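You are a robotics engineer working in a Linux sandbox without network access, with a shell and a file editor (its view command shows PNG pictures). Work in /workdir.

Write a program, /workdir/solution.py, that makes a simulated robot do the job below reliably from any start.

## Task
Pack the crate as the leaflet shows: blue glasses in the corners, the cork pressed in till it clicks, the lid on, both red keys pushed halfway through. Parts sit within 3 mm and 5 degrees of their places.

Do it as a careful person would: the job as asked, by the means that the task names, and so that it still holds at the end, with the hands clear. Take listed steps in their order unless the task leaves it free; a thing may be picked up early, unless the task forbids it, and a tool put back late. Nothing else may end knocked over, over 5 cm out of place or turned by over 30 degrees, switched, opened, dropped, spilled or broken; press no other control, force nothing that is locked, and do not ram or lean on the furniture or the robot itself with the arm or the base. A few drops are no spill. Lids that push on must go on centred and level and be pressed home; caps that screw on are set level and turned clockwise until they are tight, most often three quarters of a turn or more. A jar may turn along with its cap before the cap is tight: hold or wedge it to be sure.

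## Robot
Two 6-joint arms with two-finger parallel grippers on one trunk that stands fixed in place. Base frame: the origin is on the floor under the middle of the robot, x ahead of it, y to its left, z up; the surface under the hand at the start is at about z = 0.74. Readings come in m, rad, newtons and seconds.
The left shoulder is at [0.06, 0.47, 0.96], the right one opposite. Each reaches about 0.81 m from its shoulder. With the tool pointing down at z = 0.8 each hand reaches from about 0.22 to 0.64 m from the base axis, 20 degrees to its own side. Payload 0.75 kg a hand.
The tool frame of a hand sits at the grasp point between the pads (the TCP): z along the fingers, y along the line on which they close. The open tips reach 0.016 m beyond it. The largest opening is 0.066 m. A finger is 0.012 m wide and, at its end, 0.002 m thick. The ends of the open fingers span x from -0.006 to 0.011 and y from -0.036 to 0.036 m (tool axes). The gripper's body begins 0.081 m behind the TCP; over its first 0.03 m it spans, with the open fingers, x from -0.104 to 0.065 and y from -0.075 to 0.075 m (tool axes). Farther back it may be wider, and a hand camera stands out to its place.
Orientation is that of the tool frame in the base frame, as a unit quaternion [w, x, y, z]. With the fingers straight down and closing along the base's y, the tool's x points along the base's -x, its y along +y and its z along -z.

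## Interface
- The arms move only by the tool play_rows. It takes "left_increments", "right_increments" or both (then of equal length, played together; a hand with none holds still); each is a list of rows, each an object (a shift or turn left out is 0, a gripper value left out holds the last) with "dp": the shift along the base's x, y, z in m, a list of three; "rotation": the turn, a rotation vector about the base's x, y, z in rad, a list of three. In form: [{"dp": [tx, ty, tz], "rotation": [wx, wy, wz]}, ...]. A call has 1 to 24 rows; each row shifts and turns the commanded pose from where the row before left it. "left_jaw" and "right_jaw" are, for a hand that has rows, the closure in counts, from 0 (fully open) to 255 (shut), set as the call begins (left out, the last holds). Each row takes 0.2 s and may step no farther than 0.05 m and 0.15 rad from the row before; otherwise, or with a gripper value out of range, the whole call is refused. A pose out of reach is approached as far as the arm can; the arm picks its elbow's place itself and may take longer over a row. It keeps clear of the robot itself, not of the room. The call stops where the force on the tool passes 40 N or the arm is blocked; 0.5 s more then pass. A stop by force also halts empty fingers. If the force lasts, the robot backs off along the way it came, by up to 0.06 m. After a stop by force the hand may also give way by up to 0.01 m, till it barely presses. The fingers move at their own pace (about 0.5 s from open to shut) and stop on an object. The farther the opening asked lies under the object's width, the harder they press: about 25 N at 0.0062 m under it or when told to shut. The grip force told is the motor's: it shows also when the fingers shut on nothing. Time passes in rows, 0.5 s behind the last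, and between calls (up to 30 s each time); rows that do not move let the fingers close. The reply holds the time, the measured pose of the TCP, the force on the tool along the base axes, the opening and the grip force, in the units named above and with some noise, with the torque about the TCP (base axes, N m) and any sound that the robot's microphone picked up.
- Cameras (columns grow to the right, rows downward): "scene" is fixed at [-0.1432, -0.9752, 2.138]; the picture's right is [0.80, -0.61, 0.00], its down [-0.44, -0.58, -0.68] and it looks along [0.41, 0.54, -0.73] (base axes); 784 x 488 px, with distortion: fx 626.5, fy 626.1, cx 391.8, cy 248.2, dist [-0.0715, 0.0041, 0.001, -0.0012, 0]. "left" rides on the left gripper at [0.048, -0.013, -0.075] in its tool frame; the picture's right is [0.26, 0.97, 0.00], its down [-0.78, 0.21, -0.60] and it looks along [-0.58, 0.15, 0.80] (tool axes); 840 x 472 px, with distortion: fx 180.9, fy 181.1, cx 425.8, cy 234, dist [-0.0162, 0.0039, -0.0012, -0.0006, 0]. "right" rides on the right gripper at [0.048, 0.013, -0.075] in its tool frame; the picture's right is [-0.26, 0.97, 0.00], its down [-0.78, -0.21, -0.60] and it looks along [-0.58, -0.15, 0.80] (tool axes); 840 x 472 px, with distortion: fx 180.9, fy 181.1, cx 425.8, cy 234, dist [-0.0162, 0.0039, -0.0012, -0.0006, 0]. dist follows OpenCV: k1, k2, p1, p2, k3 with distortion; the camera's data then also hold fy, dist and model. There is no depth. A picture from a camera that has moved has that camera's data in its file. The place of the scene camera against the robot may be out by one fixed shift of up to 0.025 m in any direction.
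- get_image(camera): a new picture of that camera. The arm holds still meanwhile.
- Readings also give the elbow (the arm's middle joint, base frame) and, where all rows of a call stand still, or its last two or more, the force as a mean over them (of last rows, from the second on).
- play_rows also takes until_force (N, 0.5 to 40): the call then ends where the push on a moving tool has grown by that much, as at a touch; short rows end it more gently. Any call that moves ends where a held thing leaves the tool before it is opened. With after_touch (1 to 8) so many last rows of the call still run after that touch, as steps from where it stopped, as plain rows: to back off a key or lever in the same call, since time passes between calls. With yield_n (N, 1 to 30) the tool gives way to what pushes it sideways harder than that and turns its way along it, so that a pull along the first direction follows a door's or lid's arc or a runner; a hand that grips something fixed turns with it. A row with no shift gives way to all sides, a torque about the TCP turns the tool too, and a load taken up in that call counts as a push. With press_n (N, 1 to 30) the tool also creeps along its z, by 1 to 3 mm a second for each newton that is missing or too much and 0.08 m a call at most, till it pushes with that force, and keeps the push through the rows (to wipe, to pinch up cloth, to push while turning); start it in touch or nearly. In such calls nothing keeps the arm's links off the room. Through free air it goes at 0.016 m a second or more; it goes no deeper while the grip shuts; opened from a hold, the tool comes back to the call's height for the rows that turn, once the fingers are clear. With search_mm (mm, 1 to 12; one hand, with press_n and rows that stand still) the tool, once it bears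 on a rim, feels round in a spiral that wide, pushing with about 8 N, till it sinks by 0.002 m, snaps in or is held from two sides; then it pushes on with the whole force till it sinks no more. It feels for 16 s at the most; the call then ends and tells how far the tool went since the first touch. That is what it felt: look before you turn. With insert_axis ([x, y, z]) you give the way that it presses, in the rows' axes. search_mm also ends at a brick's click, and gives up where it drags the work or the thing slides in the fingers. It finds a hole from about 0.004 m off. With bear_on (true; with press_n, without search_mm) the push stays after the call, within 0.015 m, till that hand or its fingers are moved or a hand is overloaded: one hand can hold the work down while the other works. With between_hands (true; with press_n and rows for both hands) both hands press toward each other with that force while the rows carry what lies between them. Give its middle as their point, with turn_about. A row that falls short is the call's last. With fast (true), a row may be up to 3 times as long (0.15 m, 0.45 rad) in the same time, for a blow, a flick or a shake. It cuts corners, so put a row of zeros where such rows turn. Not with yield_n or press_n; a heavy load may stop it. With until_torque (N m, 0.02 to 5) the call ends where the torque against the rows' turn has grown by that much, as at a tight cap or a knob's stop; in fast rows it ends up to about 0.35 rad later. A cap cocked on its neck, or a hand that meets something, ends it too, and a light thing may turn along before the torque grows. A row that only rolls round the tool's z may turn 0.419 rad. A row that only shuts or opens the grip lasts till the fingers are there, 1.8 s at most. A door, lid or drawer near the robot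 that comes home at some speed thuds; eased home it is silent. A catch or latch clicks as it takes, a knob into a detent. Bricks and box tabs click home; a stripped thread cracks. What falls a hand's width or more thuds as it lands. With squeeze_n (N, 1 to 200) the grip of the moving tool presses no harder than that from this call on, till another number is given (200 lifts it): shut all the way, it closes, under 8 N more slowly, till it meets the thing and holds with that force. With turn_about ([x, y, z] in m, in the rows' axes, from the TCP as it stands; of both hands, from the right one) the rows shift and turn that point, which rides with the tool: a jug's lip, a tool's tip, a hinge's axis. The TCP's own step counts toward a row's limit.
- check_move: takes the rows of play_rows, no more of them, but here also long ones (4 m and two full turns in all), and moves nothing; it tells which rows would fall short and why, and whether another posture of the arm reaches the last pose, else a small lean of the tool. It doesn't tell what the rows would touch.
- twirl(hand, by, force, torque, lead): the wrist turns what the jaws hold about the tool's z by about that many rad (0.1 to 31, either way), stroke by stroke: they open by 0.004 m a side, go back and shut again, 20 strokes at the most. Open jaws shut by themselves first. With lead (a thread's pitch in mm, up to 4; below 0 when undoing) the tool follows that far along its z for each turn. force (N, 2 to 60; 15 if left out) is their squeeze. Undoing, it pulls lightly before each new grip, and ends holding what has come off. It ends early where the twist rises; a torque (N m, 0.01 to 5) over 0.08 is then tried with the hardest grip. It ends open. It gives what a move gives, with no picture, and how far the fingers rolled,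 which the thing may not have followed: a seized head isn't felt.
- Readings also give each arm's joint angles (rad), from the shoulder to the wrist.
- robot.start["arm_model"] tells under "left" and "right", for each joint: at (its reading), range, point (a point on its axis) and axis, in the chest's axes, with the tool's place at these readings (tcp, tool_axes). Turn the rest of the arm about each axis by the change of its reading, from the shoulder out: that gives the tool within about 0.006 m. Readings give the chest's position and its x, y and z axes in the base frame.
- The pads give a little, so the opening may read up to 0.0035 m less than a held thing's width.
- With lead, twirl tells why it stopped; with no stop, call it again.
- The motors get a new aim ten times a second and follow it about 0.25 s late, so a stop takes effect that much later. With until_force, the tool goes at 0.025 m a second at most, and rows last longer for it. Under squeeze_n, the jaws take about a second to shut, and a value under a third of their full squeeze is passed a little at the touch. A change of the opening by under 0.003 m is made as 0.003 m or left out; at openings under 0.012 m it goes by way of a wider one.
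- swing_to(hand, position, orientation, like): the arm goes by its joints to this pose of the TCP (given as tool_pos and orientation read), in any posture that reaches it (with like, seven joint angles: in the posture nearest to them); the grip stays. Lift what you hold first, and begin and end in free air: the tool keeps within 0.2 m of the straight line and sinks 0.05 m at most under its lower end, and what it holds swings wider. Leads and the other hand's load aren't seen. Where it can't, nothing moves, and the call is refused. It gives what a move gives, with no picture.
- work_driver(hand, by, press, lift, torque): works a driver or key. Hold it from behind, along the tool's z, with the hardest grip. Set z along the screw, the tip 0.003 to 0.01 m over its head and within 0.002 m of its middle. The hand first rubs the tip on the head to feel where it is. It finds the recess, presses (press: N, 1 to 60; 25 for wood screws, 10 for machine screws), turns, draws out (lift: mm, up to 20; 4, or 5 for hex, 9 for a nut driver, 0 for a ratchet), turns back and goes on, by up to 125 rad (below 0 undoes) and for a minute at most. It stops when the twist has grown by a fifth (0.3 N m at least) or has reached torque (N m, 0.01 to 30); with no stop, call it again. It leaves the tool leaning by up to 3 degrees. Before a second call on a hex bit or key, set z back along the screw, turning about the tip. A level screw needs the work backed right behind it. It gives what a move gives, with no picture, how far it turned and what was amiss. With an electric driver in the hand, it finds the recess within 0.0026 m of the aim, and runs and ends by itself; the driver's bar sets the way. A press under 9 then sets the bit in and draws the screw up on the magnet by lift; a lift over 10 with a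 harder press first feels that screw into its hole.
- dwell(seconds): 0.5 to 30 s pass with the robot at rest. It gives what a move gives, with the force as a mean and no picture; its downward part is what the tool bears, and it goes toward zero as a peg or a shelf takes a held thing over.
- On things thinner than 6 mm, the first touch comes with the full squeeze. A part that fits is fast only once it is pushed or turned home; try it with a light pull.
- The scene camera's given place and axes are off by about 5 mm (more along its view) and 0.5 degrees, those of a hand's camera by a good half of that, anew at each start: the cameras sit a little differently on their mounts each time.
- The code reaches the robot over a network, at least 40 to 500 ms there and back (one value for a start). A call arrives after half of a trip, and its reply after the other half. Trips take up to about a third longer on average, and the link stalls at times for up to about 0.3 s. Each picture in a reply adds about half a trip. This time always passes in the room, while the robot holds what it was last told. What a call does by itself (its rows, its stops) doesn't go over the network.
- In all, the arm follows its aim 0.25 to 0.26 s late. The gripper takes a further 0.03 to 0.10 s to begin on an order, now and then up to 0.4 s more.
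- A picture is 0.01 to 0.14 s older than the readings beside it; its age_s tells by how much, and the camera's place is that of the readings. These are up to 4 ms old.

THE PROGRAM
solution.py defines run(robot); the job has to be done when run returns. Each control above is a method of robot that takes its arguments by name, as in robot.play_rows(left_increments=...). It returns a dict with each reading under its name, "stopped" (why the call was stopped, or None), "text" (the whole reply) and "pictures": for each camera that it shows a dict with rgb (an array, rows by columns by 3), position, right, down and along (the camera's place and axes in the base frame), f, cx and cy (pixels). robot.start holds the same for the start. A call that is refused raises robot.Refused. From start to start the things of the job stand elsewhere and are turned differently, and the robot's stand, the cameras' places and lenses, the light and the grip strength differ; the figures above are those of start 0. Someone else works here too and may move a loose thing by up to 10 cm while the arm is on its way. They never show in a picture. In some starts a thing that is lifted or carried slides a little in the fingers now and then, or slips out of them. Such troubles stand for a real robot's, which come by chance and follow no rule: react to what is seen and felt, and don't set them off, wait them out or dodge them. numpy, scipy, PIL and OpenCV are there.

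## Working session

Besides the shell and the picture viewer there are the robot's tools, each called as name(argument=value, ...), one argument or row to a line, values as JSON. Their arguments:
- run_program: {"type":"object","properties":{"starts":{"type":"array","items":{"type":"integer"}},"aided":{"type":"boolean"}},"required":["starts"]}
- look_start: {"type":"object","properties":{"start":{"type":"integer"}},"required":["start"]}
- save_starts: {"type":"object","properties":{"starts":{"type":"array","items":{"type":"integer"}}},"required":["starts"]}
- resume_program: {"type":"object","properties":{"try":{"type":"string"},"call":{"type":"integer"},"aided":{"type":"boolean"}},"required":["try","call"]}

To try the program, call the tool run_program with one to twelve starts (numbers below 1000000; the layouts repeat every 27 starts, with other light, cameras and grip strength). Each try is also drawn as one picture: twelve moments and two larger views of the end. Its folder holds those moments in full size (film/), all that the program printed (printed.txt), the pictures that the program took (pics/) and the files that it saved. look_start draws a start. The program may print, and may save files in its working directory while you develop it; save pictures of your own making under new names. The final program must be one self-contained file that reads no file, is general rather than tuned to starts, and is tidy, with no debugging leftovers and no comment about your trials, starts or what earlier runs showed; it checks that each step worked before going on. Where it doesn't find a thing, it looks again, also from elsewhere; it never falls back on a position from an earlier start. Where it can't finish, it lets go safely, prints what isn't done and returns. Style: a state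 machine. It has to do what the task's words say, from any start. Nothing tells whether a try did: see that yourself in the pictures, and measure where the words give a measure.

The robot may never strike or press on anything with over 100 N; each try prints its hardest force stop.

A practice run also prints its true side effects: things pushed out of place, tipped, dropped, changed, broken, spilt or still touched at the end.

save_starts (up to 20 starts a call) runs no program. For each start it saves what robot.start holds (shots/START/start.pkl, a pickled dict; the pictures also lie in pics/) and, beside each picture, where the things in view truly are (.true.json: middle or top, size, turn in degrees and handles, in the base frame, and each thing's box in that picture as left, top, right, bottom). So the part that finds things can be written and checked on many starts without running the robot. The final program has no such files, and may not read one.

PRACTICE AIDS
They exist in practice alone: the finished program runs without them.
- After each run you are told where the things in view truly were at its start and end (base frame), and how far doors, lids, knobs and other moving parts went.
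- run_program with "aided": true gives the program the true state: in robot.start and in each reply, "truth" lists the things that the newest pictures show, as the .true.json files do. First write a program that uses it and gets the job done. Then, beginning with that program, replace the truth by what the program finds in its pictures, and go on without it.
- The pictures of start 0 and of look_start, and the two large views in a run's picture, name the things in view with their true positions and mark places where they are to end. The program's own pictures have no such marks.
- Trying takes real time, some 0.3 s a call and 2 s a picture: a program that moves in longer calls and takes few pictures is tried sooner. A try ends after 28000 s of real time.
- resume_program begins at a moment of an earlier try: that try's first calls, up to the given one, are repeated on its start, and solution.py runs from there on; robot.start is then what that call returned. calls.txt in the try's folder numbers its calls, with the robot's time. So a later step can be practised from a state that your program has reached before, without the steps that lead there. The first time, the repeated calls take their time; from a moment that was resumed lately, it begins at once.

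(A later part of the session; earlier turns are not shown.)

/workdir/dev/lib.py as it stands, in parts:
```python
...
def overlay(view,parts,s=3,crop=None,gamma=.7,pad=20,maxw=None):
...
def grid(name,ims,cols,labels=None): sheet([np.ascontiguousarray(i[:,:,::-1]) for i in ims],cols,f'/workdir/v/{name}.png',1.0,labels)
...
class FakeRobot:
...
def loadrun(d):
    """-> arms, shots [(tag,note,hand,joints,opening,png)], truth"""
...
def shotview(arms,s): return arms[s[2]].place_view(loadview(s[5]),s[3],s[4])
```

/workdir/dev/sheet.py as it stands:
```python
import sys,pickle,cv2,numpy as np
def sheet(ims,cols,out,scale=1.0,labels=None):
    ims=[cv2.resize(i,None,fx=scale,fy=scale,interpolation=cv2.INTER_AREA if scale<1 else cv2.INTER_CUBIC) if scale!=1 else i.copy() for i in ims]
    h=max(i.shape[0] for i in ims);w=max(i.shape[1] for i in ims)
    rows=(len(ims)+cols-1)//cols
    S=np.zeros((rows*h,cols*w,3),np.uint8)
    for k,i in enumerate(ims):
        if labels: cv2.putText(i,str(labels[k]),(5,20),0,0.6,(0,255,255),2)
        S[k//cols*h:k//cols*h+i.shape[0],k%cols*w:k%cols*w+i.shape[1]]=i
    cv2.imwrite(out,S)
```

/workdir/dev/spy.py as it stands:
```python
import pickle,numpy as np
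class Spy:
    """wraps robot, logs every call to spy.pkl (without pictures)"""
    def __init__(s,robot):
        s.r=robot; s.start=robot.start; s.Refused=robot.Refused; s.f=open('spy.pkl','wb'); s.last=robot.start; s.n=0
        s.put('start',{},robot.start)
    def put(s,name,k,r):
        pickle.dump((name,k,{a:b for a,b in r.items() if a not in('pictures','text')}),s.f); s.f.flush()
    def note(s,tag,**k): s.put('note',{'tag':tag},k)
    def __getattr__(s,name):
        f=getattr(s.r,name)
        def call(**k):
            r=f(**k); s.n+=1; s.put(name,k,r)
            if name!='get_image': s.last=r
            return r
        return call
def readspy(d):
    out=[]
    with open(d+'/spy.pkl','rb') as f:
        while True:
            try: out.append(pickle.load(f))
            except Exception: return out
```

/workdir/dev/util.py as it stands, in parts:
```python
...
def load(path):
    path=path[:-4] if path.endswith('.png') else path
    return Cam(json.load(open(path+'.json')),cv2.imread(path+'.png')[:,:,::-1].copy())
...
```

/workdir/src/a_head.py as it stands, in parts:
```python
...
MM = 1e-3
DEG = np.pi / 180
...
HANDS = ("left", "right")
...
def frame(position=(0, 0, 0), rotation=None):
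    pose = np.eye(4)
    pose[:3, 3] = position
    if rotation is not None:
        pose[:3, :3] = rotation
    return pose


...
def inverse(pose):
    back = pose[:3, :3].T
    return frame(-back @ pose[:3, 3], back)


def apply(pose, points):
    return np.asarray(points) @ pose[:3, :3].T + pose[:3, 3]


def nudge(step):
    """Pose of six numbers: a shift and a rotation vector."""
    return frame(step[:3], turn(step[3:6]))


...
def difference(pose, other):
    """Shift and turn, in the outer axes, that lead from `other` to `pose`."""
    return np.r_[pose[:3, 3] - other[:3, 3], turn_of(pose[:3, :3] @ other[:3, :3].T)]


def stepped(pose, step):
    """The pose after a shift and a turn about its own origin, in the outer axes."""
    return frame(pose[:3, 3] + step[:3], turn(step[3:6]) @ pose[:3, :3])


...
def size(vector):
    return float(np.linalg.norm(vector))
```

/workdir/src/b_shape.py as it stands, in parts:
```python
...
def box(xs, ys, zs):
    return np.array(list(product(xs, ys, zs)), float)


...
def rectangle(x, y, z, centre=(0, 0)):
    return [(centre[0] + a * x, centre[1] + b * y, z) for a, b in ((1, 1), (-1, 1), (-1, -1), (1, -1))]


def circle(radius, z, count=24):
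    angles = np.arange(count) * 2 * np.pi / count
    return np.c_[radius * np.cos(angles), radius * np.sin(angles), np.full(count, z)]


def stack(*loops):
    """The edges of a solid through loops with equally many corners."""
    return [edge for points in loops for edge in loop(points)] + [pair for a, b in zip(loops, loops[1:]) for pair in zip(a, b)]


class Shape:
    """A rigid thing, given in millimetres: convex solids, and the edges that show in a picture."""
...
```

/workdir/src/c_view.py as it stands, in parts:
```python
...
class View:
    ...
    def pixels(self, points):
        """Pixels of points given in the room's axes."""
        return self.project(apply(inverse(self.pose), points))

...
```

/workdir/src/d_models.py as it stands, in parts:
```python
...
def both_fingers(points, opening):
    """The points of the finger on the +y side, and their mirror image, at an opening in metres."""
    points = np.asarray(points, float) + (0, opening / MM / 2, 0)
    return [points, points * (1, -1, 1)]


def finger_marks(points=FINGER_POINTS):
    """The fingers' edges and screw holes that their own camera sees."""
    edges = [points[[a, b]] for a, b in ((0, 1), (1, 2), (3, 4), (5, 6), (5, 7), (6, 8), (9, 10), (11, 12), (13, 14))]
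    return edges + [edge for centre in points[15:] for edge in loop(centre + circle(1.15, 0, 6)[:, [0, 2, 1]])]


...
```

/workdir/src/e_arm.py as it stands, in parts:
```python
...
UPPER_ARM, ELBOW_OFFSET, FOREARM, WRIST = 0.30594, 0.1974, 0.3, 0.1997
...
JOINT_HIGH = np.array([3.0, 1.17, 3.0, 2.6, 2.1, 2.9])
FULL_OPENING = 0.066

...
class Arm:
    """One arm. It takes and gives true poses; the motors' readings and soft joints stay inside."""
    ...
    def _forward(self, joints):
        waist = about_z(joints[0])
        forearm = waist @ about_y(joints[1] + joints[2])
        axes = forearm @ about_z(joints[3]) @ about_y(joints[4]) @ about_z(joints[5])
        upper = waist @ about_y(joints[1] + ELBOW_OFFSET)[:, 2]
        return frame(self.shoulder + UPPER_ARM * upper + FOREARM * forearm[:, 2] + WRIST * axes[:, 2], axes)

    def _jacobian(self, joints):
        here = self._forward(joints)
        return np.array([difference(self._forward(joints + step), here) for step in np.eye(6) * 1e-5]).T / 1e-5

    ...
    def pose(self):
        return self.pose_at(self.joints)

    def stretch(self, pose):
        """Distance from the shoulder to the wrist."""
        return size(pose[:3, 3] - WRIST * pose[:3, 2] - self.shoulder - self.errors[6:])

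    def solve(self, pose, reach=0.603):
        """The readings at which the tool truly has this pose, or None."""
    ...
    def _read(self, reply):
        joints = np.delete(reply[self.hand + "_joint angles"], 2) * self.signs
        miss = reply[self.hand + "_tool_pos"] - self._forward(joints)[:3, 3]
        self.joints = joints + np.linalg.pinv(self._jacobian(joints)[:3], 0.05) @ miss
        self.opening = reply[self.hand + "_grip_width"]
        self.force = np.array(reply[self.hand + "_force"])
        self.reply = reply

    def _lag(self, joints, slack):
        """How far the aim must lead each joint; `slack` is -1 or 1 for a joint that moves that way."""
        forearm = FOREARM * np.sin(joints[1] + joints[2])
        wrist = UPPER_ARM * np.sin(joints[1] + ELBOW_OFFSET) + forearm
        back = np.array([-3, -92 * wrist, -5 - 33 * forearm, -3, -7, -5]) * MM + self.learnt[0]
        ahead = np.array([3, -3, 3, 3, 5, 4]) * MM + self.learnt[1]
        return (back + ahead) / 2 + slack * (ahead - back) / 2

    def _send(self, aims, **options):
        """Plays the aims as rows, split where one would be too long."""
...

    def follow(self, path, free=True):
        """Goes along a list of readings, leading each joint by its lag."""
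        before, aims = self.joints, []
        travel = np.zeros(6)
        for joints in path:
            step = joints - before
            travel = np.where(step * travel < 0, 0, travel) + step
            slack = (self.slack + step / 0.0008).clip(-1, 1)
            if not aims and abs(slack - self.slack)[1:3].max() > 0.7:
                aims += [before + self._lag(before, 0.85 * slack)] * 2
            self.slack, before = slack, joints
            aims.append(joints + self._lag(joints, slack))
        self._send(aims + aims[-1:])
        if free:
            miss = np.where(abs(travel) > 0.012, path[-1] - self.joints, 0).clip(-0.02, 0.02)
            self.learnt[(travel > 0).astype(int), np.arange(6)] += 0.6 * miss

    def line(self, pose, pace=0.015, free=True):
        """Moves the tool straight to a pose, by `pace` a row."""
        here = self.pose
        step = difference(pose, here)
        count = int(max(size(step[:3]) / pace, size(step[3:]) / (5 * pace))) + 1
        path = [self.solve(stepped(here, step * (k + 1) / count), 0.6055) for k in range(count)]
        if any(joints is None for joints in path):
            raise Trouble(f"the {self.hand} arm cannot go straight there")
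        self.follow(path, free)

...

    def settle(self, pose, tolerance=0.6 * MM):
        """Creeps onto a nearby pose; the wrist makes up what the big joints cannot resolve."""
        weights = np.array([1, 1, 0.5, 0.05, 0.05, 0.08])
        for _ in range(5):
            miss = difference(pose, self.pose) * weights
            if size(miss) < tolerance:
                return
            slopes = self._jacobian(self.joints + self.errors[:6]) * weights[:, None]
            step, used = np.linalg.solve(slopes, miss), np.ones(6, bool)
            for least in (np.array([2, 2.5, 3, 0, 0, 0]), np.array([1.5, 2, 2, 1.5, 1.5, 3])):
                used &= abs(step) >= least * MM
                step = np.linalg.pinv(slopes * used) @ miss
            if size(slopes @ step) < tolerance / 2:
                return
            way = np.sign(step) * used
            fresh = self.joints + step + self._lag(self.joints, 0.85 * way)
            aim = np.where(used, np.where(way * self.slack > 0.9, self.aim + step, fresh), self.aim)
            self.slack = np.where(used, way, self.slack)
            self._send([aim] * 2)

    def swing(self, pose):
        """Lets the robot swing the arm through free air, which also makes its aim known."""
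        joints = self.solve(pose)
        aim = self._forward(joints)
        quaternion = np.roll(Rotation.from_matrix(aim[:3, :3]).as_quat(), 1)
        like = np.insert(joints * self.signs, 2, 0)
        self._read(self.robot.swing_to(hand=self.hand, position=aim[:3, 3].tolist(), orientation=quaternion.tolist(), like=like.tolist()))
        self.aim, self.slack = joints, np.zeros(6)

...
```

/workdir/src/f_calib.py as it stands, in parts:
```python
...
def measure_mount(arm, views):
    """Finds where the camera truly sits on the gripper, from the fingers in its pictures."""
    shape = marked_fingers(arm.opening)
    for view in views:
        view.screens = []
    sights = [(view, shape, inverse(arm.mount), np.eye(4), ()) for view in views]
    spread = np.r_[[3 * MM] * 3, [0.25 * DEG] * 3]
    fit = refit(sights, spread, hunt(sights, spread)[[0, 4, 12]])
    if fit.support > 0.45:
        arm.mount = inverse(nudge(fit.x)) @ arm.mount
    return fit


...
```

```bash
cd /workdir/dev; cat > t13.py <<'E'
from lib import *
import sys
cal=pickle.load(open('cal8.pkl','rb'))
cnt=0
for s in (16,10):
    L=readspy(f'/workdir/runs/008_start{s}'); arms={h:Arm(FakeRobot(L[0][2]),h) for h in HANDS}; aim={}; hist=[]
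    for name,k,r in L[1:]:
        if name=='swing_to': aim[k['hand']]=frame(k['position'],Rotation.from_quat(np.roll(k['orientation'],-1)).as_matrix())
        elif name=='play_rows':
            h='left' if 'left_increments' in k else 'right'; a=arms[h]
            for row in k[h+'_increments']: aim[h]=stepped(aim[h],np.r_[row['dp'],row['rotation']])
            a._read(r); hist.append((h,a.solve(aim[h],.61),a.joints,len(k[h+'_increments'])))
        elif name=='note' and k['tag']=='acc':
            n=r['n']; cnt+=1
            if cnt%4==0 or size(r['e0'][:3])>.006:
                print(s,h,'e0',r['e0'][:3]/MM,'e1',r['e1'][:3]/MM,'q',hist[-1][2],'move',(hist[-n-1][2]-hist[-n-2][2])/MM)
                for j in range(len(hist)-n-1,len(hist)):
                    if hist[j][1] is None or hist[j-1][1] is None: print('   out of reach'); continue
                    print('   lag',((hist[j][1]-hist[j][2])/MM).round(0),*(['daim',((hist[j][1]-hist[j-1][1])/MM).round(0),'dq',((hist[j][2]-hist[j-1][2])/MM).round(0)] if j>len(hist)-n-1 else []))
E
python t13.py | sed 's/\. / /g; s/\.\]/]/g; s/  */ /g' | head -75
```

```text
16 left e0 [ 0.3 -1.41 3.4 ] e1 [ 0.3 -0.05 -0.05] q [-0.2 0.43 1.8 0.09 0.52 0.58] move [ 2.97 123.84 72.85 8.81 -201.25 -21 ]
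 lag [ 4 -5 2 -10 -5 7]
 lag [ 4 -42 -2 -9 -5 9] daim [ 0 -36 0 -6 -0 12] dq [ 1 1 4 -7 0 10]
 lag [ 4 -43 -10 -7 -3 9] daim [ 0 -8 -15 -11 0 8] dq [ -0 -7 -8 -12 -1 7]
 lag [ 4 -42 -9 -6 3 12] daim [-0 0 0 8 13 -0] dq [-0 -0 -1 7 7 -3]
 lag [ 4 -41 2 -4 -6 5] daim [ 0 -0 13 2 -10 0] dq [ 0 -1 2 0 -1 7]
 lag [ 3 -41 2 -1 -7 -3] daim [ 0 0 4 -5 -5 -11] dq [ 1 -1 4 -9 -4 -2]
16 right e0 [ 1.28 -1.19 -2.14] e1 [-0.16 0.07 1.26] q [0.6 0.58 1.46 0.25 0.81 0.04] move [ 4.1 87.31 98.11 48.01 -181.15 -71 ]
 lag [ 1 2 -7 1 -4 -2]
 lag [-1 -2 -9 -1 -5 3] daim [-6 4 0 1 -4 0] dq [-4 8 1 3 -3 -5]
 lag [ -1 -41 -17 4 -2 -4] daim [ 0 -40 -8 -0 -0 3] dq [ 0 -1 -0 -5 -3 10]
 lag [ -1 -41 -16 5 -4 -8] daim [ 0 0 0 6 -2 -7] dq [-0 -0 -1 5 0 -3]
16 right e0 [0.76 0.32 1.67] e1 [0.41 0.19 0.94] q [ 0.51 0.83 1 0.39 0.99 -0.55] move [ 6.37 63.57 129.75 38.83 -166.61 -80 ]
 lag [ 4 -6 2 5 -4 1]
 lag [ 4 -10 2 7 -10 1] daim [ 0 -0 0 2 -5 -0] dq [-0 5 0 -0 1 0]
 lag [ 1 -50 -2 4 -4 3] daim [ 0 -47 0 2 -4 0] dq [ 3 -6 4 5 -10 -2]
 lag [ -1 -51 -15 -1 1 3] daim [ -5 0 -23 -6 17 -0] dq [ -3 0 -10 -2 12 0]
 lag [ -0 -49 5 2 -10 3] daim [ 0 -0 21 -2 -10 0] dq [-1 -1 1 -5 1 0]
 lag [ -0 -49 1 2 -7 3] daim [-0 -0 7 7 -8 -0] dq [ -0 -0 10 8 -11 0]
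16 right e0 [1.65 0.11 2.71] e1 [1.18 0.66 2.99] q [ 0.51 0.75 1.31 -0.83 0.51 1.31] move [ 3.76 103.39 67.37 -203.97 -133.94 242 ]
 lag [ 1 -1 -10 13 -2 -18]
 lag [ -2 -2 -28 9 5 -13] daim [ -3 0 -19 17 5 -21] dq [ 1 1 -2 21 -2 -26]
 lag [ -2 -3 -21 -5 4 5] daim [ -3 -0 -10 3 8 -8] dq [ -3 1 -16 17 9 -26]
 lag [-2 -3 -5 2 2 -1] daim [ 0 0 18 -0 0 8] dq [ 0 0 1 -7 2 14]
 lag [ -1 -44 -12 6 1 -7] daim [ 0 -41 8 -11 -12 8] dq [ -1 0 15 -14 -10 14]
 lag [ -1 -46 -22 4 -2 -3] daim [ 0 -3 -14 8 1 -7] dq [ -0 -1 -4 9 4 -11]
10 left e0 [ 2.71 -0.48 5.24] e1 [0.96 1.66 2.51] q [-0.29 0.72 1.39 0.53 0.65 -0.91] move [ -3.75 120.4 47.37 89 -134 -124 ]
 lag [-2 -4 -5 -3 3 0]
 lag [ 1 -40 -26 -3 5 7] daim [ 0 -44 -27 0 1 -0] dq [-3 -8 -6 0 -1 -7]
 lag [ 6 -39 -18 -2 2 7] daim [ 6 0 -0 -18 0 16] dq [ 2 -1 -8 -19 3 17]
 lag [ 3 -9 2 7 -5 -0] daim [ 3 37 20 12 0 0] dq [ 5 7 -0 3 7 7]
 lag [ -4 -47 6 7 -5 -11] daim [ -9 -38 7 9 -1 -11] dq [-1 0 3 9 -0 0]
 lag [ -4 -50 5 7 -2 -12] daim [ -0 -4 4 -18 -9 -3] dq [ -1 -1 5 -18 -12 -3]
10 left e0 [ 1.67 -0.3 2.8 ] e1 [-0.22 0.02 0.11] q [-0.47 0.81 1.11 -0.09 1.07 0.71] move [ 0.41 77.32 97.15 -2.91 -178.11 10 ]
 lag [ 1 -1 -14 -1 7 -3]
 lag [ 1 -8 -20 -1 7 -3] daim [ -0 -0 -15 3 8 0] dq [-0 7 -9 3 8 0]
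 lag [ 1 -45 -22 -1 6 -3] daim [ -0 -47 -2 0 0 -0] dq [ 0 -10 -1 0 1 0]
 lag [ 1 -1 -24 -1 9 -5] daim [ 0 44 -2 0 0 0] dq [ 1 -0 0 -0 -4 2]
 lag [ 1 -4 -19 -1 4 -5] daim [ 0 5 -4 -0 6 0] dq [ -0 8 -10 -0 11 0]
10 right e0 [ 1.7 -0.01 0.8 ] e1 [ 0.62 -0.22 0.92] q [ 0.22 0.36 2.09 1.77 0.36 -1.8 ] move [ 6.23 155.41 64.33 607.88 -37.49 -648 ]
 lag [ 0 2 -5 1 6 2]
 lag [ 1 1 -14 -8 1 10] daim [ 0 -0 -8 10 -0 -8] dq [ -1 1 1 19 5 -16]
 lag [ 2 0 -18 4 -8 5] daim [ 0 0 -7 -27 -13 25] dq [ -1 0 -3 -39 -4 30]
 lag [ 3 -2 -16 -2 -7 7] daim [ 0 0 -4 7 0 0] dq [-0 2 -6 13 -1 -2]
 lag [ 1 -2 -15 1 6 3] daim [ 0 0 0 -15 10 8] dq [ 2 1 -2 -18 -2 12]
 lag [-4 -2 -6 -9 7 13] daim [ -7 0 15 22 11 -22] dq [ -2 0 7 32 9 -31]
10 right e0 [-1.28 -1.09 -3.47] e1 [0.22 0.22 0.84] q [ 0.56 0.51 1.79 -1.35 0.62 2.7 ] move [ 0.11 130.7 49.12 -240.52 -61.51 284 ]
 lag [ 1 3 -5 -4 -0 7]
 lag [ 1 -1 -7 6 3 -9] daim [-0 5 -0 16 6 -9] dq [0 9 2 5 2 7]
 lag [ 1 -39 -8 -1 3 -5] daim [ 0 -38 -0 -14 0 -3] dq [ 0 -0 1 -7 0 -7]
 lag [ 1 -40 -8 -3 3 5] daim [ 0 -3 0 -0 0 20] dq [-0 -2 0 2 0 9]
 lag [ 1 -40 -8 -7 3 5] daim [-0 0 0 -4 -0 -0] dq [-0 -0 0 0 -0 0]
```

```bash
cd /workdir/dev; cat > t14.py <<'E'
from lib import *
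T,L,fr=pickle.load(open('/workdir/runs/007_start15/log.pkl','rb'))
a=Arm(FakeRobot(fr[0][2]),'left'); c0=fr[0][1]; t0=0
for tag,c,r in fr[:38]:
    a._read(r); qj=np.delete(r['left_joint angles'],2)*a.signs
    print(tag,round(r['time']-t0,1),'aim',round((c-c0)[0]/MM),'q',((a.joints-c0)/MM).round(1),'lag',((c-a.joints)/MM).round(0),'raw',((qj-c0)/MM).round(0)); t0=r['time']
E
python t14.py | sed 's/\. / /g; s/\.\]/]/g; s/  */ /g'
```

```text
swing 7.0 aim 0 q [ 2.3 5.6 16.3 -1.1 6.9 -2.8] lag [ -2 -6 -16 1 -7 3] raw [ 3 6 15 -1 6 -3]
big 1.2 aim 50 q [48.2 55.6 50.9 44.6 40 51.2] lag [ 2 -6 -1 5 10 -1] raw [47 57 50 44 39 51]
dn 0.9 aim 47 q [46.9 58.1 52.7 46.1 48.1 51.2] lag [ 0 -11 -6 1 -1 -4] raw [47 58 52 46 48 51]
dn 0.9 aim 44 q [45.7 58.2 52.5 45.6 48 51.2] lag [ -2 -14 -9 -2 -4 -7] raw [47 58 52 46 48 51]
dn 0.9 aim 41 q [42.5 58.8 51.2 46 45.2 40.2] lag [ -2 -18 -10 -5 -4 1] raw [43 58 50 46 45 40]
dn 0.9 aim 38 q [42.3 59.4 47 37.7 45.7 39.2] lag [ -4 -21 -9 0 -8 -1] raw [41 60 46 37 45 39]
dn 0.9 aim 35 q [37.2 58.7 46 37.6 41.1 35.2] lag [ -2 -24 -11 -3 -6 -0] raw [36 58 45 37 41 35]
dn 0.9 aim 32 q [34.6 58.3 39.3 35.4 41.6 32.2] lag [ -3 -26 -7 -3 -10 -0] raw [34 58 38 35 41 32]
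dn 1.0 aim 29 q [33.3 58.4 33.3 30.3 39.5 32.2] lag [ -4 -29 -4 -1 -10 -3] raw [33 58 32 30 39 32]
dn 0.9 aim 26 q [30 58.3 32.6 29.7 34.8 30.2] lag [ -4 -32 -7 -4 -9 -4] raw [31 58 31 30 34 30]
dn 0.9 aim 23 q [25.8 57.7 31.5 23.1 29.2 26.2] lag [ -3 -35 -9 -0 -6 -3] raw [26 58 31 23 29 26]
dn 0.9 aim 20 q [22.7 57.1 27.2 21.4 28.8 25.2] lag [ -3 -37 -7 -1 -9 -5] raw [22 58 25 21 27 25]
dn 0.9 aim 17 q [20.7 57.2 23.8 16.4 21.5 23.2] lag [ -4 -40 -7 1 -4 -6] raw [20 58 22 16 20 23]
dn 0.9 aim 14 q [15.2 57.7 20.7 16.2 19.4 19.2] lag [ -1 -44 -7 -2 -5 -5] raw [15 58 20 16 19 19]
up 0.9 aim 17 q [14.6 56.1 19.7 16 21.4 19.2] lag [ 2 -39 -3 1 -4 -2] raw [15 57 18 16 20 19]
up 1.0 aim 20 q [18.3 56.3 19.1 15.9 22.8 23.2] lag [ 2 -36 1 4 -3 -3] raw [19 57 18 16 22 23]
up 0.9 aim 23 q [19.6 56.3 20.2 23 26.7 23.2] lag [ 3 -33 3 -0 -4 -0] raw [20 57 18 23 25 23]
up 0.9 aim 26 q [25.4 55.2 25 22.9 26.3 26.2] lag [ 1 -29 1 3 -0 -0] raw [26 57 24 23 25 26]
up 0.9 aim 29 q [26.1 56.2 24.4 28.2 32.3 26.2] lag [ 3 -27 5 1 -3 3] raw [26 57 24 28 32 26]
up 0.9 aim 32 q [31.6 56 27 28.4 33.7 32.2] lag [ 0 -24 5 4 -2 -0] raw [31 57 25 28 32 32]
up 0.9 aim 35 q [32.7 56 30.4 35 40.2 32.2] lag [ 2 -21 5 -0 -5 3] raw [33 57 29 35 39 32]
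up 0.9 aim 38 q [36.3 55.9 35.4 35.3 44.2 33.2] lag [ 2 -18 3 3 -6 5] raw [36 57 34 35 43 33]
up 1.0 aim 41 q [39 56.4 35.4 41.8 46 40.2] lag [ 2 -15 6 -1 -5 1] raw [40 57 34 42 45 40]
up 0.9 aim 44 q [40.7 56.1 43.6 41.1 45.5 40.2] lag [ 3 -12 0 3 -2 4] raw [41 57 43 41 45 40]
wait 2.7 aim 44 q [41.2 56.5 46.4 41.2 44 40.2] lag [ 3 -13 -2 3 0 4] raw [41 57 45 41 43 40]
wait 4.8 aim 44 q [41.7 57 48.8 41.4 43.7 40.2] lag [ 2 -13 -5 3 0 4] raw [41 58 48 41 43 40]
big 1.1 aim 84 q [81.4 90.5 80.7 80.9 81.7 79.2] lag [ 3 -7 3 3 2 5] raw [82 92 79 81 80 79]
dither 4.1 aim 84 q [ 84.5 108.4 87.3 81.7 85.9 82.2] lag [ -0 -24 -3 2 -2 2] raw [ 83 109 86 81 85 82]
big 1.1 aim 44 q [45.2 89.1 60.4 46.2 51.2 46.2] lag [ -1 -45 -16 -2 -7 -2] raw [45 90 59 46 50 46]
dither 4.1 aim 44 q [44.5 70.2 49.5 44 46.2 46.2] lag [ -1 -26 -5 0 -2 -2] raw [45 71 48 44 45 46]
big 1.2 aim 84 q [78.8 90 84.5 83.6 76.8 80.2] lag [ 5 -6 -1 0 7 4] raw [80 90 83 84 76 80]
dither 4.1 aim 84 q [ 82.8 101.6 90.4 83.1 87.1 82.2] lag [ 1 -18 -6 1 -3 2] raw [ 83 102 90 83 87 82]
big 1.1 aim 44 q [45.1 89.2 60.5 48.2 48.4 47.2] lag [ -1 -45 -17 -4 -4 -3] raw [45 90 60 48 48 47]
dither 4.2 aim 44 q [44.3 76.9 52.3 43.9 43.4 44.2] lag [ -0 -33 -8 0 1 -0] raw [45 78 52 44 43 44]
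slow 2.7 aim 94 q [89.4 95.5 99 91.4 87.4 87.2] lag [ 5 -2 -5 3 7 7] raw [89 97 99 91 87 87]
wait 1.3 aim 94 q [ 92 96.8 100 91.1 88.5 89.2] lag [ 2 -3 -6 3 5 5] raw [92 97 99 91 88 89]
slow 2.8 aim 44 q [47 89.2 60.9 42.1 45.7 47.2] lag [ -3 -45 -17 2 -2 -3] raw [47 90 60 42 45 47]
wait 1.3 aim 44 q [46.9 88.1 59.4 42.1 44.9 47.2] lag [ -3 -44 -15 2 -1 -3] raw [47 88 59 42 45 47]
```

```bash
cd /workdir/dev; cat > t15.py <<'E'
from lib import *
import sys
rows=[]
for s in (16,10,3,7,17,6):
    L=readspy(f'/workdir/runs/008_start{s}'); arms={h:Arm(FakeRobot(L[0][2]),h) for h in HANDS}; aim={}
    for name,k,r in L[1:]:
        if name=='swing_to': aim[k['hand']]=frame(k['position'],Rotation.from_quat(np.roll(k['orientation'],-1)).as_matrix())
        elif name=='play_rows':
            h='left' if 'left_increments' in k else 'right'; a=arms[h]; Q=[]
            for row in k[h+'_increments']: aim[h]=stepped(aim[h],np.r_[row['dp'],row['rotation']]); Q.append(a.solve(aim[h],.6058))
            a._read(r)
            if len(Q)<6 or any(q is None for q in Q[-5:]) or size(Q[-1]-Q[-2])>1e-6: continue
            d=np.diff(Q[-5:-1],axis=0); way=np.where((d>.002).all(0),1,np.where((d<-.002).all(0),-1,0))
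            q=a.joints; fo=FOREARM*np.sin(q[1]+q[2]); wr=UPPER_ARM*np.sin(q[1]+ELBOW_OFFSET)+fo; z=a.pose[:3,2]; ln=z[:2]@(np.cos(q[0]),np.sin(q[0])); sd=z[:2]@(-np.sin(q[0]),np.cos(q[0]))
            rows.append((s*2+(h=='left'),way,(Q[-1]-q)/MM,wr,fo,ln,sd,abs(d[-1])/MM))
for j in range(6):
    for w in (-1,1):
        R=[r for r in rows if r[1][j]==w]; y=np.array([r[2][j] for r in R])
        X=np.array([[1,*{1:(r[3],r[5]),2:(r[4],r[5]),3:(r[6],),4:(r[5],)}.get(j,()),min(r[7][j],40)/20] for r in R])
        c=np.linalg.lstsq(X,y,rcond=None)[0]; e=y-X@c; g=np.array([r[0] for r in R])
        print(j,w,len(R),'mean',y.mean().round(1),'sd',y.std().round(1),'coef',c.round(1),'res',e.std().round(1),'by arm',np.array([e[g==u].mean() for u in np.unique(g)]).round(0))
E
python t15.py | sed 's/\. / /g; s/\.\]/]/g; s/  */ /g'
```

```text
0 -1 112 mean -2.8 sd 2.7 coef [-2.8 -0 ] res 2.7 by arm [ 0 -1 -1 0 -1 -1 0 2 1 2 -0 -2]
0 1 109 mean 2.8 sd 2.0 coef [2.7 0.1] res 2.0 by arm [-0 -2 1 1 0 -1 1 0 0 1 0 -1]
1 -1 210 mean -36.0 sd 13.2 coef [ -8.2 -74.6 1 1.2] res 9.9 by arm [-2 -3 -1 -2 -6 20 -1 -1 -0 -1 -2 -2]
1 1 219 mean -1.0 sd 11.7 coef [ 6 -17 2 0.1] res 11.6 by arm [-5 -3 -3 -2 -3 25 -2 -1 -1 -1 -2 -2]
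2 -1 242 mean -14.1 sd 9.2 coef [ 0.5 -39.9 -2.7 -2.3] res 9.1 by arm [ 3 2 -1 -3 2 -0 -1 -0 -3 -1 1 4]
2 1 205 mean 0.9 sd 7.6 coef [-2.5 5.5 2.4 1.5] res 7.5 by arm [ 3 1 -2 -0 4 7 -4 -4 -2 -1 -2 2]
3 -1 167 mean -2.8 sd 16.8 coef [-2.4 23.6 -0.1] res 15.7 by arm [-1 1 2 -0 -0 1 -2 -3 1 -1 -1 2]
3 1 191 mean 4.6 sd 9.4 coef [ 2.9 12.6 0.5] res 8.9 by arm [-1 0 -3 1 1 10 -2 -3 -0 -3 -1 1]
4 -1 208 mean -7.7 sd 14.9 coef [ 0.2 -13.6 -2.9] res 14.6 by arm [ 1 2 5 1 3 -30 5 4 4 1 2 -1]
4 1 225 mean -0.9 sd 14.5 coef [ 1.1 -9.2 0.2] res 14.4 by arm [ 2 1 4 6 1 -25 3 2 4 -1 2 1]
5 -1 203 mean -5.3 sd 10.2 coef [-1.7 -2.7] res 10.0 by arm [ 2 -3 1 1 1 -15 4 2 3 3 4 -2]
5 1 235 mean 2.4 sd 16.4 coef [1.8 0.5] res 16.4 by arm [ 2 -1 2 -1 3 -15 3 -0 3 2 3 -1]
```

```bash
cd /workdir/dev; head -c 600 ../runs/008_start7/calls.txt; ls ../runs/008_start7; cat > t16.py <<'E'
from lib import *
import sys
for s in (7,6,16):
    L=readspy(f'/workdir/runs/008_start{s}'); arms={h:Arm(FakeRobot(L[0][2]),h) for h in HANDS}; aim={}; n=0; shown=0; t=0
    for name,k,r in L[1:]:
        n+=name!='note'
        if name=='swing_to': aim[k['hand']]=frame(k['position'],Rotation.from_quat(np.roll(k['orientation'],-1)).as_matrix())
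        elif name=='play_rows':
            h='left' if 'left_increments' in k else 'right'; a=arms[h]; S=[]
            for row in k[h+'_increments']: aim[h]=stepped(aim[h],np.r_[row['dp'],row['rotation']]); S.append(a.stretch(aim[h]))
            a._read(r); q=a.solve(aim[h],.6058); lag=None if q is None else (q-a.joints)/MM
            bad=lag is None or (abs(lag-[0,-24,-5,0,0,0])>[9,32,22,16,18,16]).any()
            if bad and shown<7 and len(S)<24: shown+=1; print(s,n,h,len(S),'dt',round(r['time']-t,1),'max stretch',round(max(S),4),'q',a.joints,'lag',lag,r[h+'_force'])
        t=r.get('time',t)
E
python t16.py | sed 's/\. / /g; s/\.\]/]/g; s/  */ /g'
```

```text
1 1.9 s swing_to
2 3.6 s swing_to
3 6.3 s play_rows
4 6.5 s get_image
5 9.4 s play_rows
6 9.7 s get_image
7 12.7 s play_rows
8 13.0 s get_image
9 16.2 s play_rows
10 16.5 s get_image
11 20.4 s play_rows
12 20.6 s get_image
13 25.3 s play_rows
14 25.5 s get_image
15 29.8 s play_rows
16 30.0 s get_image
17 35.5 s play_rows
18 35.7 s get_image
19 39.8 s play_rows
20 42.5 s play_rows
21 42.7 s get_image
22 45.6 s play_rows
23 45.8 s get_image
24 48.9 s play_rows
25 49.1 s get_image
26 52.5 s play_rows
27 52.8 s get_image
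28 57.2 s play_rows
29 57.4 s get_image
30 62.5 s play_rows
31 62.7 s get_imacalls.txt
film
film.png
pics
printed.txt
solution.py
spy.pkl
7 17 left 22 dt 5.7 max stretch 0.589 q [-0.52 0.76 0.9 -0.29 1.3 -0.22] lag [ 2.79 -57.11 14.36 -4.11 -11.11 -2.81] [6.6, -4.0, 0.8]
7 26 right 11 dt 3.6 max stretch 0.5856 q [ 0.77 0.82 0.75 0 1.32 -0.01] lag [ -6.21 -0.8 -29.46 8.31 5.52 -10.13] [-5.7, -5.1, -1.3]
7 51 left 22 dt 5.1 max stretch 0.3504 q [-1.25 0.14 2.22 1.45 0.5 -1.23] lag [ -1.49 2.97 0.62 18.21 -5.38 -16.13] [0.3, 0.4, 1.4]
7 52 left 6 dt 2.0 max stretch 0.3171 q [-1.25 0.35 2.25 1.89 0.52 -1.72] lag [ 4.47 3.48 2.53 20.19 3.61 -15.85] [0.7, 0.0, 0.8]
7 59 left 5 dt 1.7 max stretch 0.335 q [-1.29 0.19 2.18 1.47 0.59 -1.25] lag [ -1.89 0.33 -8.57 22.18 0.39 -21.8 ] [-0.6, 2.7, 1.4]
7 60 left 8 dt 2.2 max stretch 0.3324 q [-1.3 0.38 2.21 1.81 0.6 -1.64] lag [ 2.34 17.7 0.52 32.44 9.99 -39.12] [0.7, -0.7, 0.9]
7 61 left 2 dt 0.9 max stretch 0.3245 q [-1.3 0.38 2.21 1.81 0.6 -1.64] lag [ 4.16 32.28 -0.32 50.55 19.67 -67.73] [0.3, -0.4, 0.2]
6 47 left 8 dt 2.5 max stretch 0.335 q [-0.32 0.19 2.24 0.09 0.5 -0.53] lag [ -3.93 0.03 2.05 15.35 -1.96 -22.37] [0.8, -0.2, 1.1]
6 50 left 2 dt 1.3 max stretch 0.3194 q [-0.33 0.2 2.24 0.11 0.5 -0.55] lag [ -1.79 -4.55 -8.78 13.2 -1.92 -17.48] [-1.4, 0.2, 0.7]
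6 77 left 2 dt 1.4 max stretch 0.3774 q [-0.58 0.3 1.99 -0.1 0.85 -0.45] lag [ -1.86 -37.87 0.39 2.92 -0.4 -16.1 ] [2.8, -2.0, -1.3]
6 91 left 14 dt 3.7 max stretch 0.5684 q [-0.31 0.73 0.94 -0.02 1.38 -0.92] lag [ 3.75 4.35 -34.68 2.52 18.45 5.59] [-7.0, 1.3, -1.4]
6 116 left 6 dt 2.7 max stretch 0.5837 q [-0.37 0.81 0.78 -0 1.5 0.14] lag [ 0.1 -42.25 -38.84 -5.53 17.69 1.1 ] [-0.9, 0.7, -2.4]
6 178 right 20 dt 4.9 max stretch 0.5702 q [ 0.2 0.79 0.92 0.48 0.84 -0.81] lag [ -3.59 0.92 -30.58 5 6.14 -0.8 ] [-6.5, -1.1, -0.3]
6 182 right 2 dt 1.3 max stretch 0.5604 q [ 0.2 0.86 1.01 0.57 0.69 -0.94] lag [ 1.74 -6.23 -29.92 -5.2 11.59 11.93] [-0.3, -0.3, 0.6]
16 28 right 17 dt 4.9 max stretch 0.5891 q [ 0.71 0.87 0.79 0.56 1.06 -1.49] lag [ -2.57 -56.35 3.96 6.72 1.22 -6.81] [4.2, 4.2, -0.1]
16 136 right 8 dt 2.4 max stretch 0.4461 q [ 0.72 0.53 1.74 -0.94 0.31 1.28] lag [ -1.11 1.23 -3.14 -17.97 -4.15 15.18] [0.0, 1.6, 1.5]
16 138 right 2 dt 1.1 max stretch 0.4393 q [ 0.71 0.54 1.73 -0.95 0.32 1.28] lag [ -1.65 -2.16 -14 -20.85 -2.19 16.18] [-2.3, -2.5, 1.2]
16 164 right 8 dt 2.5 max stretch 0.5242 q [ 0.51 0.75 1.32 -0.86 0.51 1.35] lag [ 1.23 -0.97 -10.37 12.94 -2.31 -17.87] [0.3, 1.7, 1.7]
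16 165 right 2 dt 1.1 max stretch 0.518 q [ 0.51 0.75 1.32 -0.84 0.5 1.32] lag [ -2.28 -1.52 -27.5 8.95 4.93 -12.74] [-3.0, -1.9, 0.0]
16 173 right 8 dt 2.4 max stretch 0.549 q [ 0.56 0.79 1.16 -0.85 0.68 0.13] lag [ 0.93 -3.93 4.76 -18.9 -11.98 17.45] [0.7, 1.0, 1.2]
16 177 right 8 dt 2.7 max stretch 0.5498 q [ 0.56 0.7 1.09 -0.74 0.79 -0.03] lag [ -1.14 -42.83 -29.6 6.12 5.85 -4.76] [-0.4, 0.1, -2.4]
```

```bash
cd /workdir/dev; sed -i 's/R=\[r for r in rows if r\[1\]\[j\]==w\]/R=[r for r in rows if r[1][j]==w and r[0]!=15]/; s/c=np.linalg.lstsq(X,y,rcond=None)\[0\]/X=X[:,:-1]; c=least_squares(lambda c:X@c-y,np.zeros(X.shape[1]),loss="cauchy",f_scale=4).x/; s/e.std().round(1)/(1.48*np.median(abs(e))).round(1)/; s/e\[g==u\].mean()/np.median(e[g==u])/' t15.py; python t15.py | sed 's/\. / /g; s/\.\]/]/g; s/  */ /g'; sed -i "s/if a not in('pictures','text')/if a!='pictures'/" spy.py
```

```text
0 -1 102 mean -2.6 sd 2.5 coef [-2.7] res 1.9 by arm [-0 -0 -1 0 -1 0 2 1 1 -1 -1]
0 1 102 mean 2.8 sd 1.9 coef [2.9] res 1.5 by arm [ 1 -2 1 0 0 0 0 1 1 -0 -1]
1 -1 192 mean -37.8 sd 10.2 coef [ -3.6 -85.3 -3 ] res 3.3 by arm [ 0 -2 1 -0 -4 2 1 1 1 1 -0]
1 1 200 mean -3.4 sd 4.3 coef [ 8 -24.7 -0.4] res 2.9 by arm [-2 -1 -1 0 -1 1 1 2 1 1 0]
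2 -1 222 mean -14.1 sd 6.6 coef [ -6.6 -21.1 -3.3] res 5.1 by arm [ 1 2 -2 -4 2 -1 -1 -3 -1 0 3]
2 1 190 mean 0.4 sd 5.8 coef [ 1.6 -0.9 -1.7] res 4.6 by arm [ 2 -0 -1 0 4 -5 -0 -1 -2 -1 2]
3 -1 153 mean -2.8 sd 5.6 coef [-2.5 9.7] res 3.7 by arm [ 0 1 2 1 -1 -2 -3 -1 1 -1 1]
3 1 172 mean 3.5 sd 5.3 coef [2.2 9.9] res 4.1 by arm [-0 -1 -1 2 3 -2 -3 1 -1 -0 2]
4 -1 192 mean -5.1 sd 4.9 coef [-4.8 -0.6] res 4.5 by arm [-1 0 2 1 -0 2 1 1 0 -1 -2]
4 1 207 mean 1.3 sd 5.0 coef [ 1.2 -1.2] res 4.4 by arm [-0 1 0 4 -0 0 -2 0 -1 0 -1]
5 -1 184 mean -3.7 sd 5.9 coef [-3.1] res 5.1 by arm [-0 -4 -1 -1 1 2 0 1 2 1 -2]
5 1 216 mean 3.7 sd 5.2 coef [3.2] res 4.4 by arm [ 0 -2 -0 -3 3 1 -2 3 0 1 -1]
```

```bash
cd /workdir; python - <<'E'
p='src/e_arm.py'; s=open(p).read()
a=s.index("        back = np.array([-3, -92"); b=s.index("        return (back + ahead)")
s=s[:a]+'''        back = np.array([-2.7, -3.6 - 85 * wrist, -6.6 - 25 * forearm, -2.5, -5, -3]) * MM + self.learnt[0]
        ahead = np.array([2.9, 8 - 25 * wrist, 1, 2.3, 1, 3.2]) * MM + self.learnt[1]
'''+s[b:]
a=s.index("    def follow("); b=s.index("    def line(")
s=s[:a]+'''    def follow(self, path, free=True):
        """Goes along a list of readings, leading each joint by its lag."""
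        before, aims, travel = self.joints, [], np.zeros(6)
        extra = self.aim - before - self._lag(before, self.slack)
        for joints in path:
            step = joints - before
            travel = np.where(step * travel < 0, 0, travel) + step
            slack = (self.slack + step / TURNABOUT).clip(-1, 1)
            if not aims and abs(slack - self.slack)[1] > 0.7:
                aims += [before + self._lag(before, 0.85 * slack) + extra] * 2
            extra = extra * np.exp(-abs(step) / 0.04)
            self.slack, before = slack, joints
            aims.append(joints + self._lag(joints, slack) + extra)
        self._send(aims + aims[-1:])
        if free and abs(travel[1]) > 0.05:
            self.learnt[int(travel[1] > 0), 1] += 0.4 * np.clip(path[-1][1] - self.joints[1], -0.02, 0.02)

'''+s[b:]
a=s.index("    def settle("); b=s.index("    def swing(")
s=s[:a]+'''    def settle(self, pose, point=(0, 0, 0), across=0.7 * MM, height=2.5 * MM):
        """Creeps onto a nearby pose, judged at a point of the tool; the wrist makes up for the sticky big joints."""
        weights = np.array([1, 1, 0.5, 0.02, 0.02, 0.09])
        for _ in range(5):
            miss = difference(pose @ frame(point), self.pose @ frame(point))
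            rough = size(miss[:2]) > 4 * MM or abs(miss[2]) > height or size(miss[3:]) > 1.7 * DEG
            if not rough and size(miss[:2]) < across and abs(miss[5]) < 0.4 * DEG:
                return
            slopes = self._jacobian(self.joints + self.errors[:6], point) * weights[:, None]
            used = np.array([True, rough, rough, True, True, True])
            miss[2] *= rough
            slopes[2] *= 1 if rough else 0.2
            for least in (2.5 * MM, 1.5 * MM, 0):
                chosen = slopes * used
                step = np.linalg.solve(chosen.T @ chosen + 0.015**2 * np.eye(6), chosen.T @ (miss * weights))
                used &= abs(step) >= min(least, abs(step).max())
            slack = np.where(used, np.sign(step), self.slack)
            aim = self.aim + step + 0.9 * (self._lag(self.joints, slack) - self._lag(self.joints, self.slack))
            self.slack = slack
            self._send([aim] * 3)

'''+s[b:]
s=s.replace('''    def _jacobian(self, joints):
        here = self._forward(joints)
        return np.array([difference(self._forward(joints + step), here) for step in np.eye(6) * 1e-5]).T / 1e-5''','''    def _jacobian(self, joints, point=(0, 0, 0)):
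        here = self._forward(joints) @ frame(point)
        return np.array([difference(self._forward(joints + step) @ frame(point), here) for step in np.eye(6) * 1e-5]).T / 1e-5''')
s=s.replace("FULL_OPENING = 0.066","TURNABOUT = np.array([1, 1, 3, 2, 2, 2]) * MM\nFULL_OPENING = 0.066")
open(p,'w').write(s)
p='src/f_calib.py'; s=open(p).read()
s=s.replace("arm.mount = inverse(nudge(fit.x)) @ arm.mount","lopsided = np.array([0.25 * MM, -0.35 * MM * arm.side, 0, -0.05 * DEG * arm.side, -0.2 * DEG, 0])\n        arm.mount = nudge(lopsided) @ inverse(nudge(fit.x)) @ arm.mount")
open(p,'w').write(s)
E
cd dev; python t12.py | head -4; cat > t17.py <<'E'
from lib import *
cal=pickle.load(open('cal8.pkl','rb'))
arms,shots,T=loadrun('/workdir/runs/008_start6')
for h,a in arms.items(): a.errors,a.mount=cal[6][0][h]
L=readspy('/workdir/runs/008_start6'); la=arms['left']; LP=[]; on=False
for n,k,r in L:
    if n=='note' and k['tag']=='side': on=True
    if n=='play_rows': la._read(r)
    if on and n=='get_image': LP.append(la.pose)
S=[shotview(arms,s) for s in shots if s[0]=='side']
B=Shape([box((-104,65),(-75,75),(-111,-81))],stack(rectangle(84.5,75,-81,(-19.5,0)),rectangle(84.5,75,-111,(-19.5,0))),False)
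if __name__=='__main__':
    ims=[]
    for v,P in list(zip(S,LP))[:6]:
        seen=inverse(v.pose)@P; v.screens=[]
        ims.append(overlay(v,[(B,seen),(Shape([box((0,1),(0,1),(0,1))],np.concatenate(both_fingers(finger_marks(),.066)),False),seen)],maxw=640,gamma=.5,pad=40))
    grid('a',ims,3)
E
python t17.py
```

```text
6 right 0 0.5219748348965526
6 left mount [ 0.11 -0.07 -0.43] [ 0.01  0.02 -0.01] rms 0.85 was 0.87
6 right mount [0.16 0.22 0.11] [-0.04  0.02 -0.03] rms 0.45 was 0.48
16 left mount [0.04 0.17 0.38] [-0.05 -0.06 -0.03] rms 0.56 was 0.61
```

View /workdir/v/a.png

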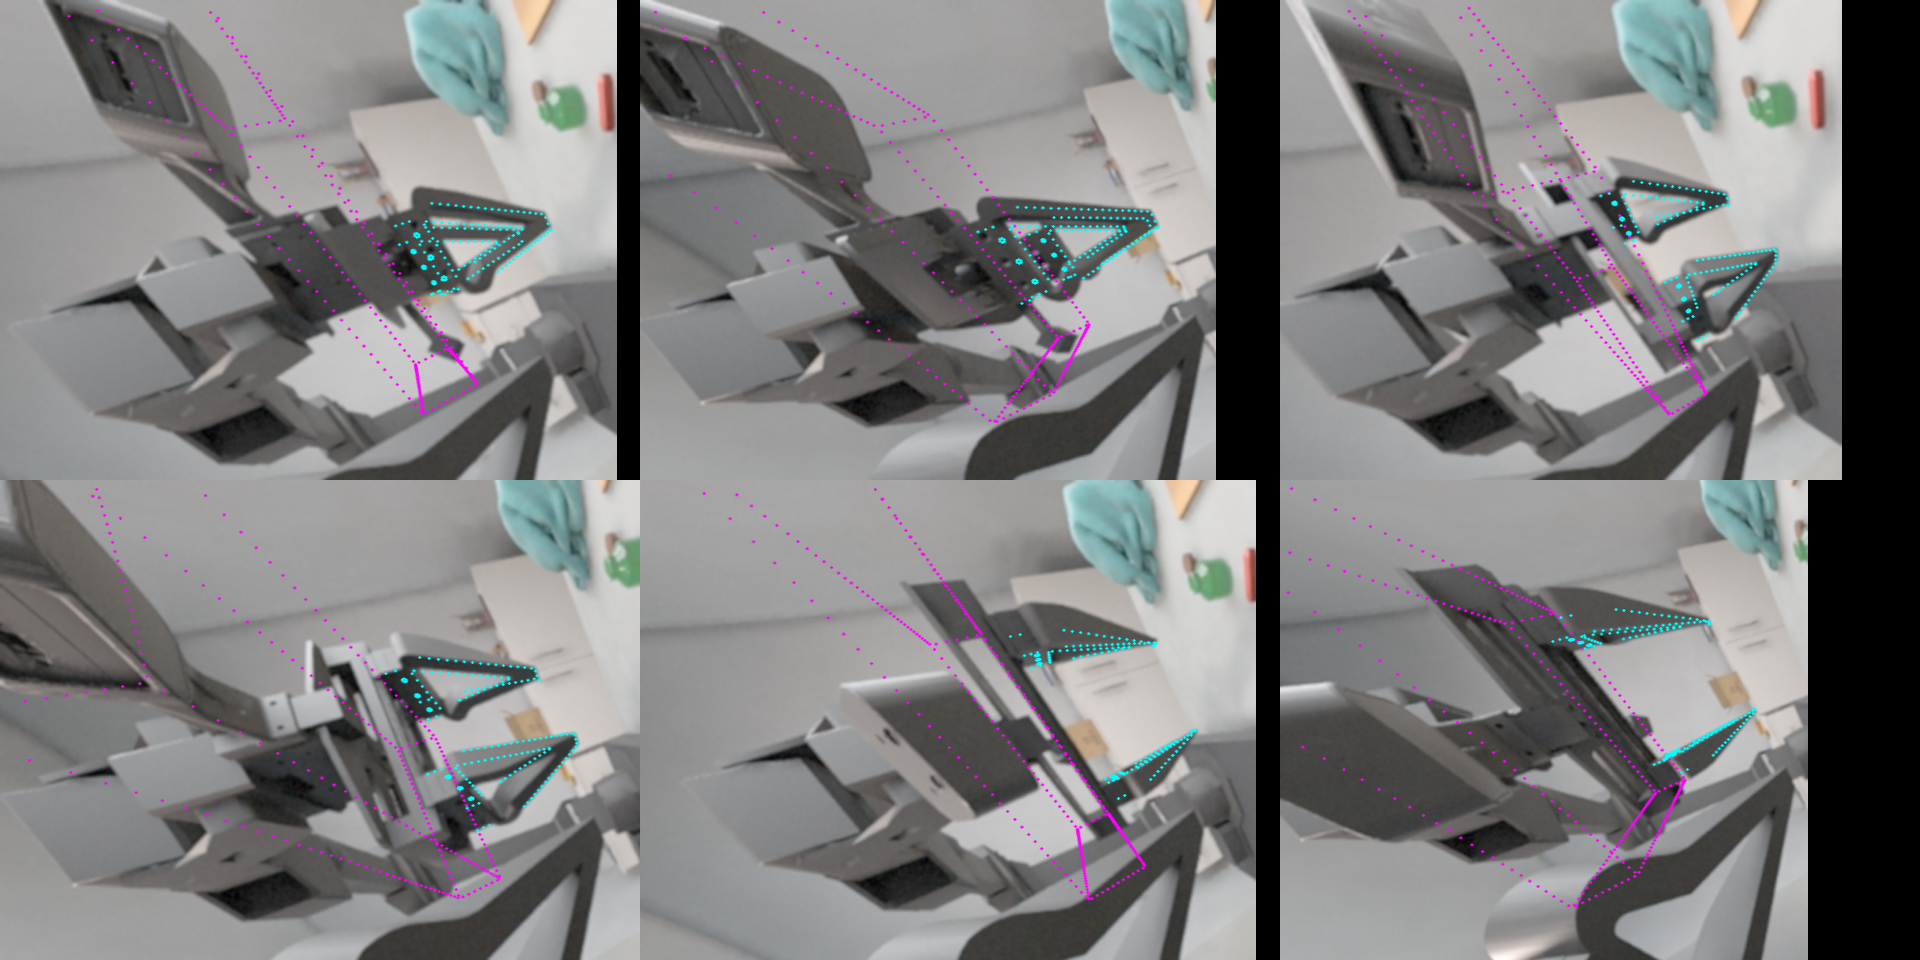

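```bash
cd /workdir/dev; cat > t18.py <<'E'
from t17 import *
def rect(v,P,plane,off,s=2.6):
    a=np.arange(-130,110,1/s); z=np.arange(-210,30,1/s); A,Z=np.meshgrid(a,z)
    pts=np.stack([A,A*0+off,Z] if plane=='y' else [A*0+off,A,Z],-1)*MM
    px=v.pixels(apply(P,pts.reshape(-1,3))).reshape(*A.shape,2).astype(np.float32)
    im=cv2.remap((255*v.colour.clip(0,1)**.5).astype(np.uint8),px[...,0],px[...,1],cv2.INTER_CUBIC)
    for x in range(-120,101,20):
        cv2.putText(im,str(x),(int((x+130)*s)-12,12),0,.38,(255,255,0),1)
        for y in range(-200,21,20): cv2.circle(im,(int((x+130)*s),int((y+210)*s)),1,(0,255,255),-1); cv2.putText(im,str(y),(0,int((y+210)*s)+4),0,.38,(255,255,0),1)
    return im
if __name__=='__main__':
    for v,P in zip(S,LP): print((inverse(P)@v.pose)[:3,3]/MM)
    grid('a',[rect(S[0],LP[0],'y',0),rect(S[1],LP[1],'y',0),rect(S[5],LP[5],'x',-20),rect(S[9],LP[9],'x',40)],2)
E
python t18.py
```

```text
[  12.3  -259.37  -84.61]
[  10.76 -245.35   -3.43]
[-176.31 -190.85  -99.38]
[-167.16 -184.07  -16.86]
[-260.06  -12.12  -80.45]
[-245.07  -13.88    3.24]
[ 192.27 -177.49  -81.34]
[ 185.37 -166.83   -0.6 ]
[258.15  11.05 -87.46]
[245.91  12.66  -7.88]
```

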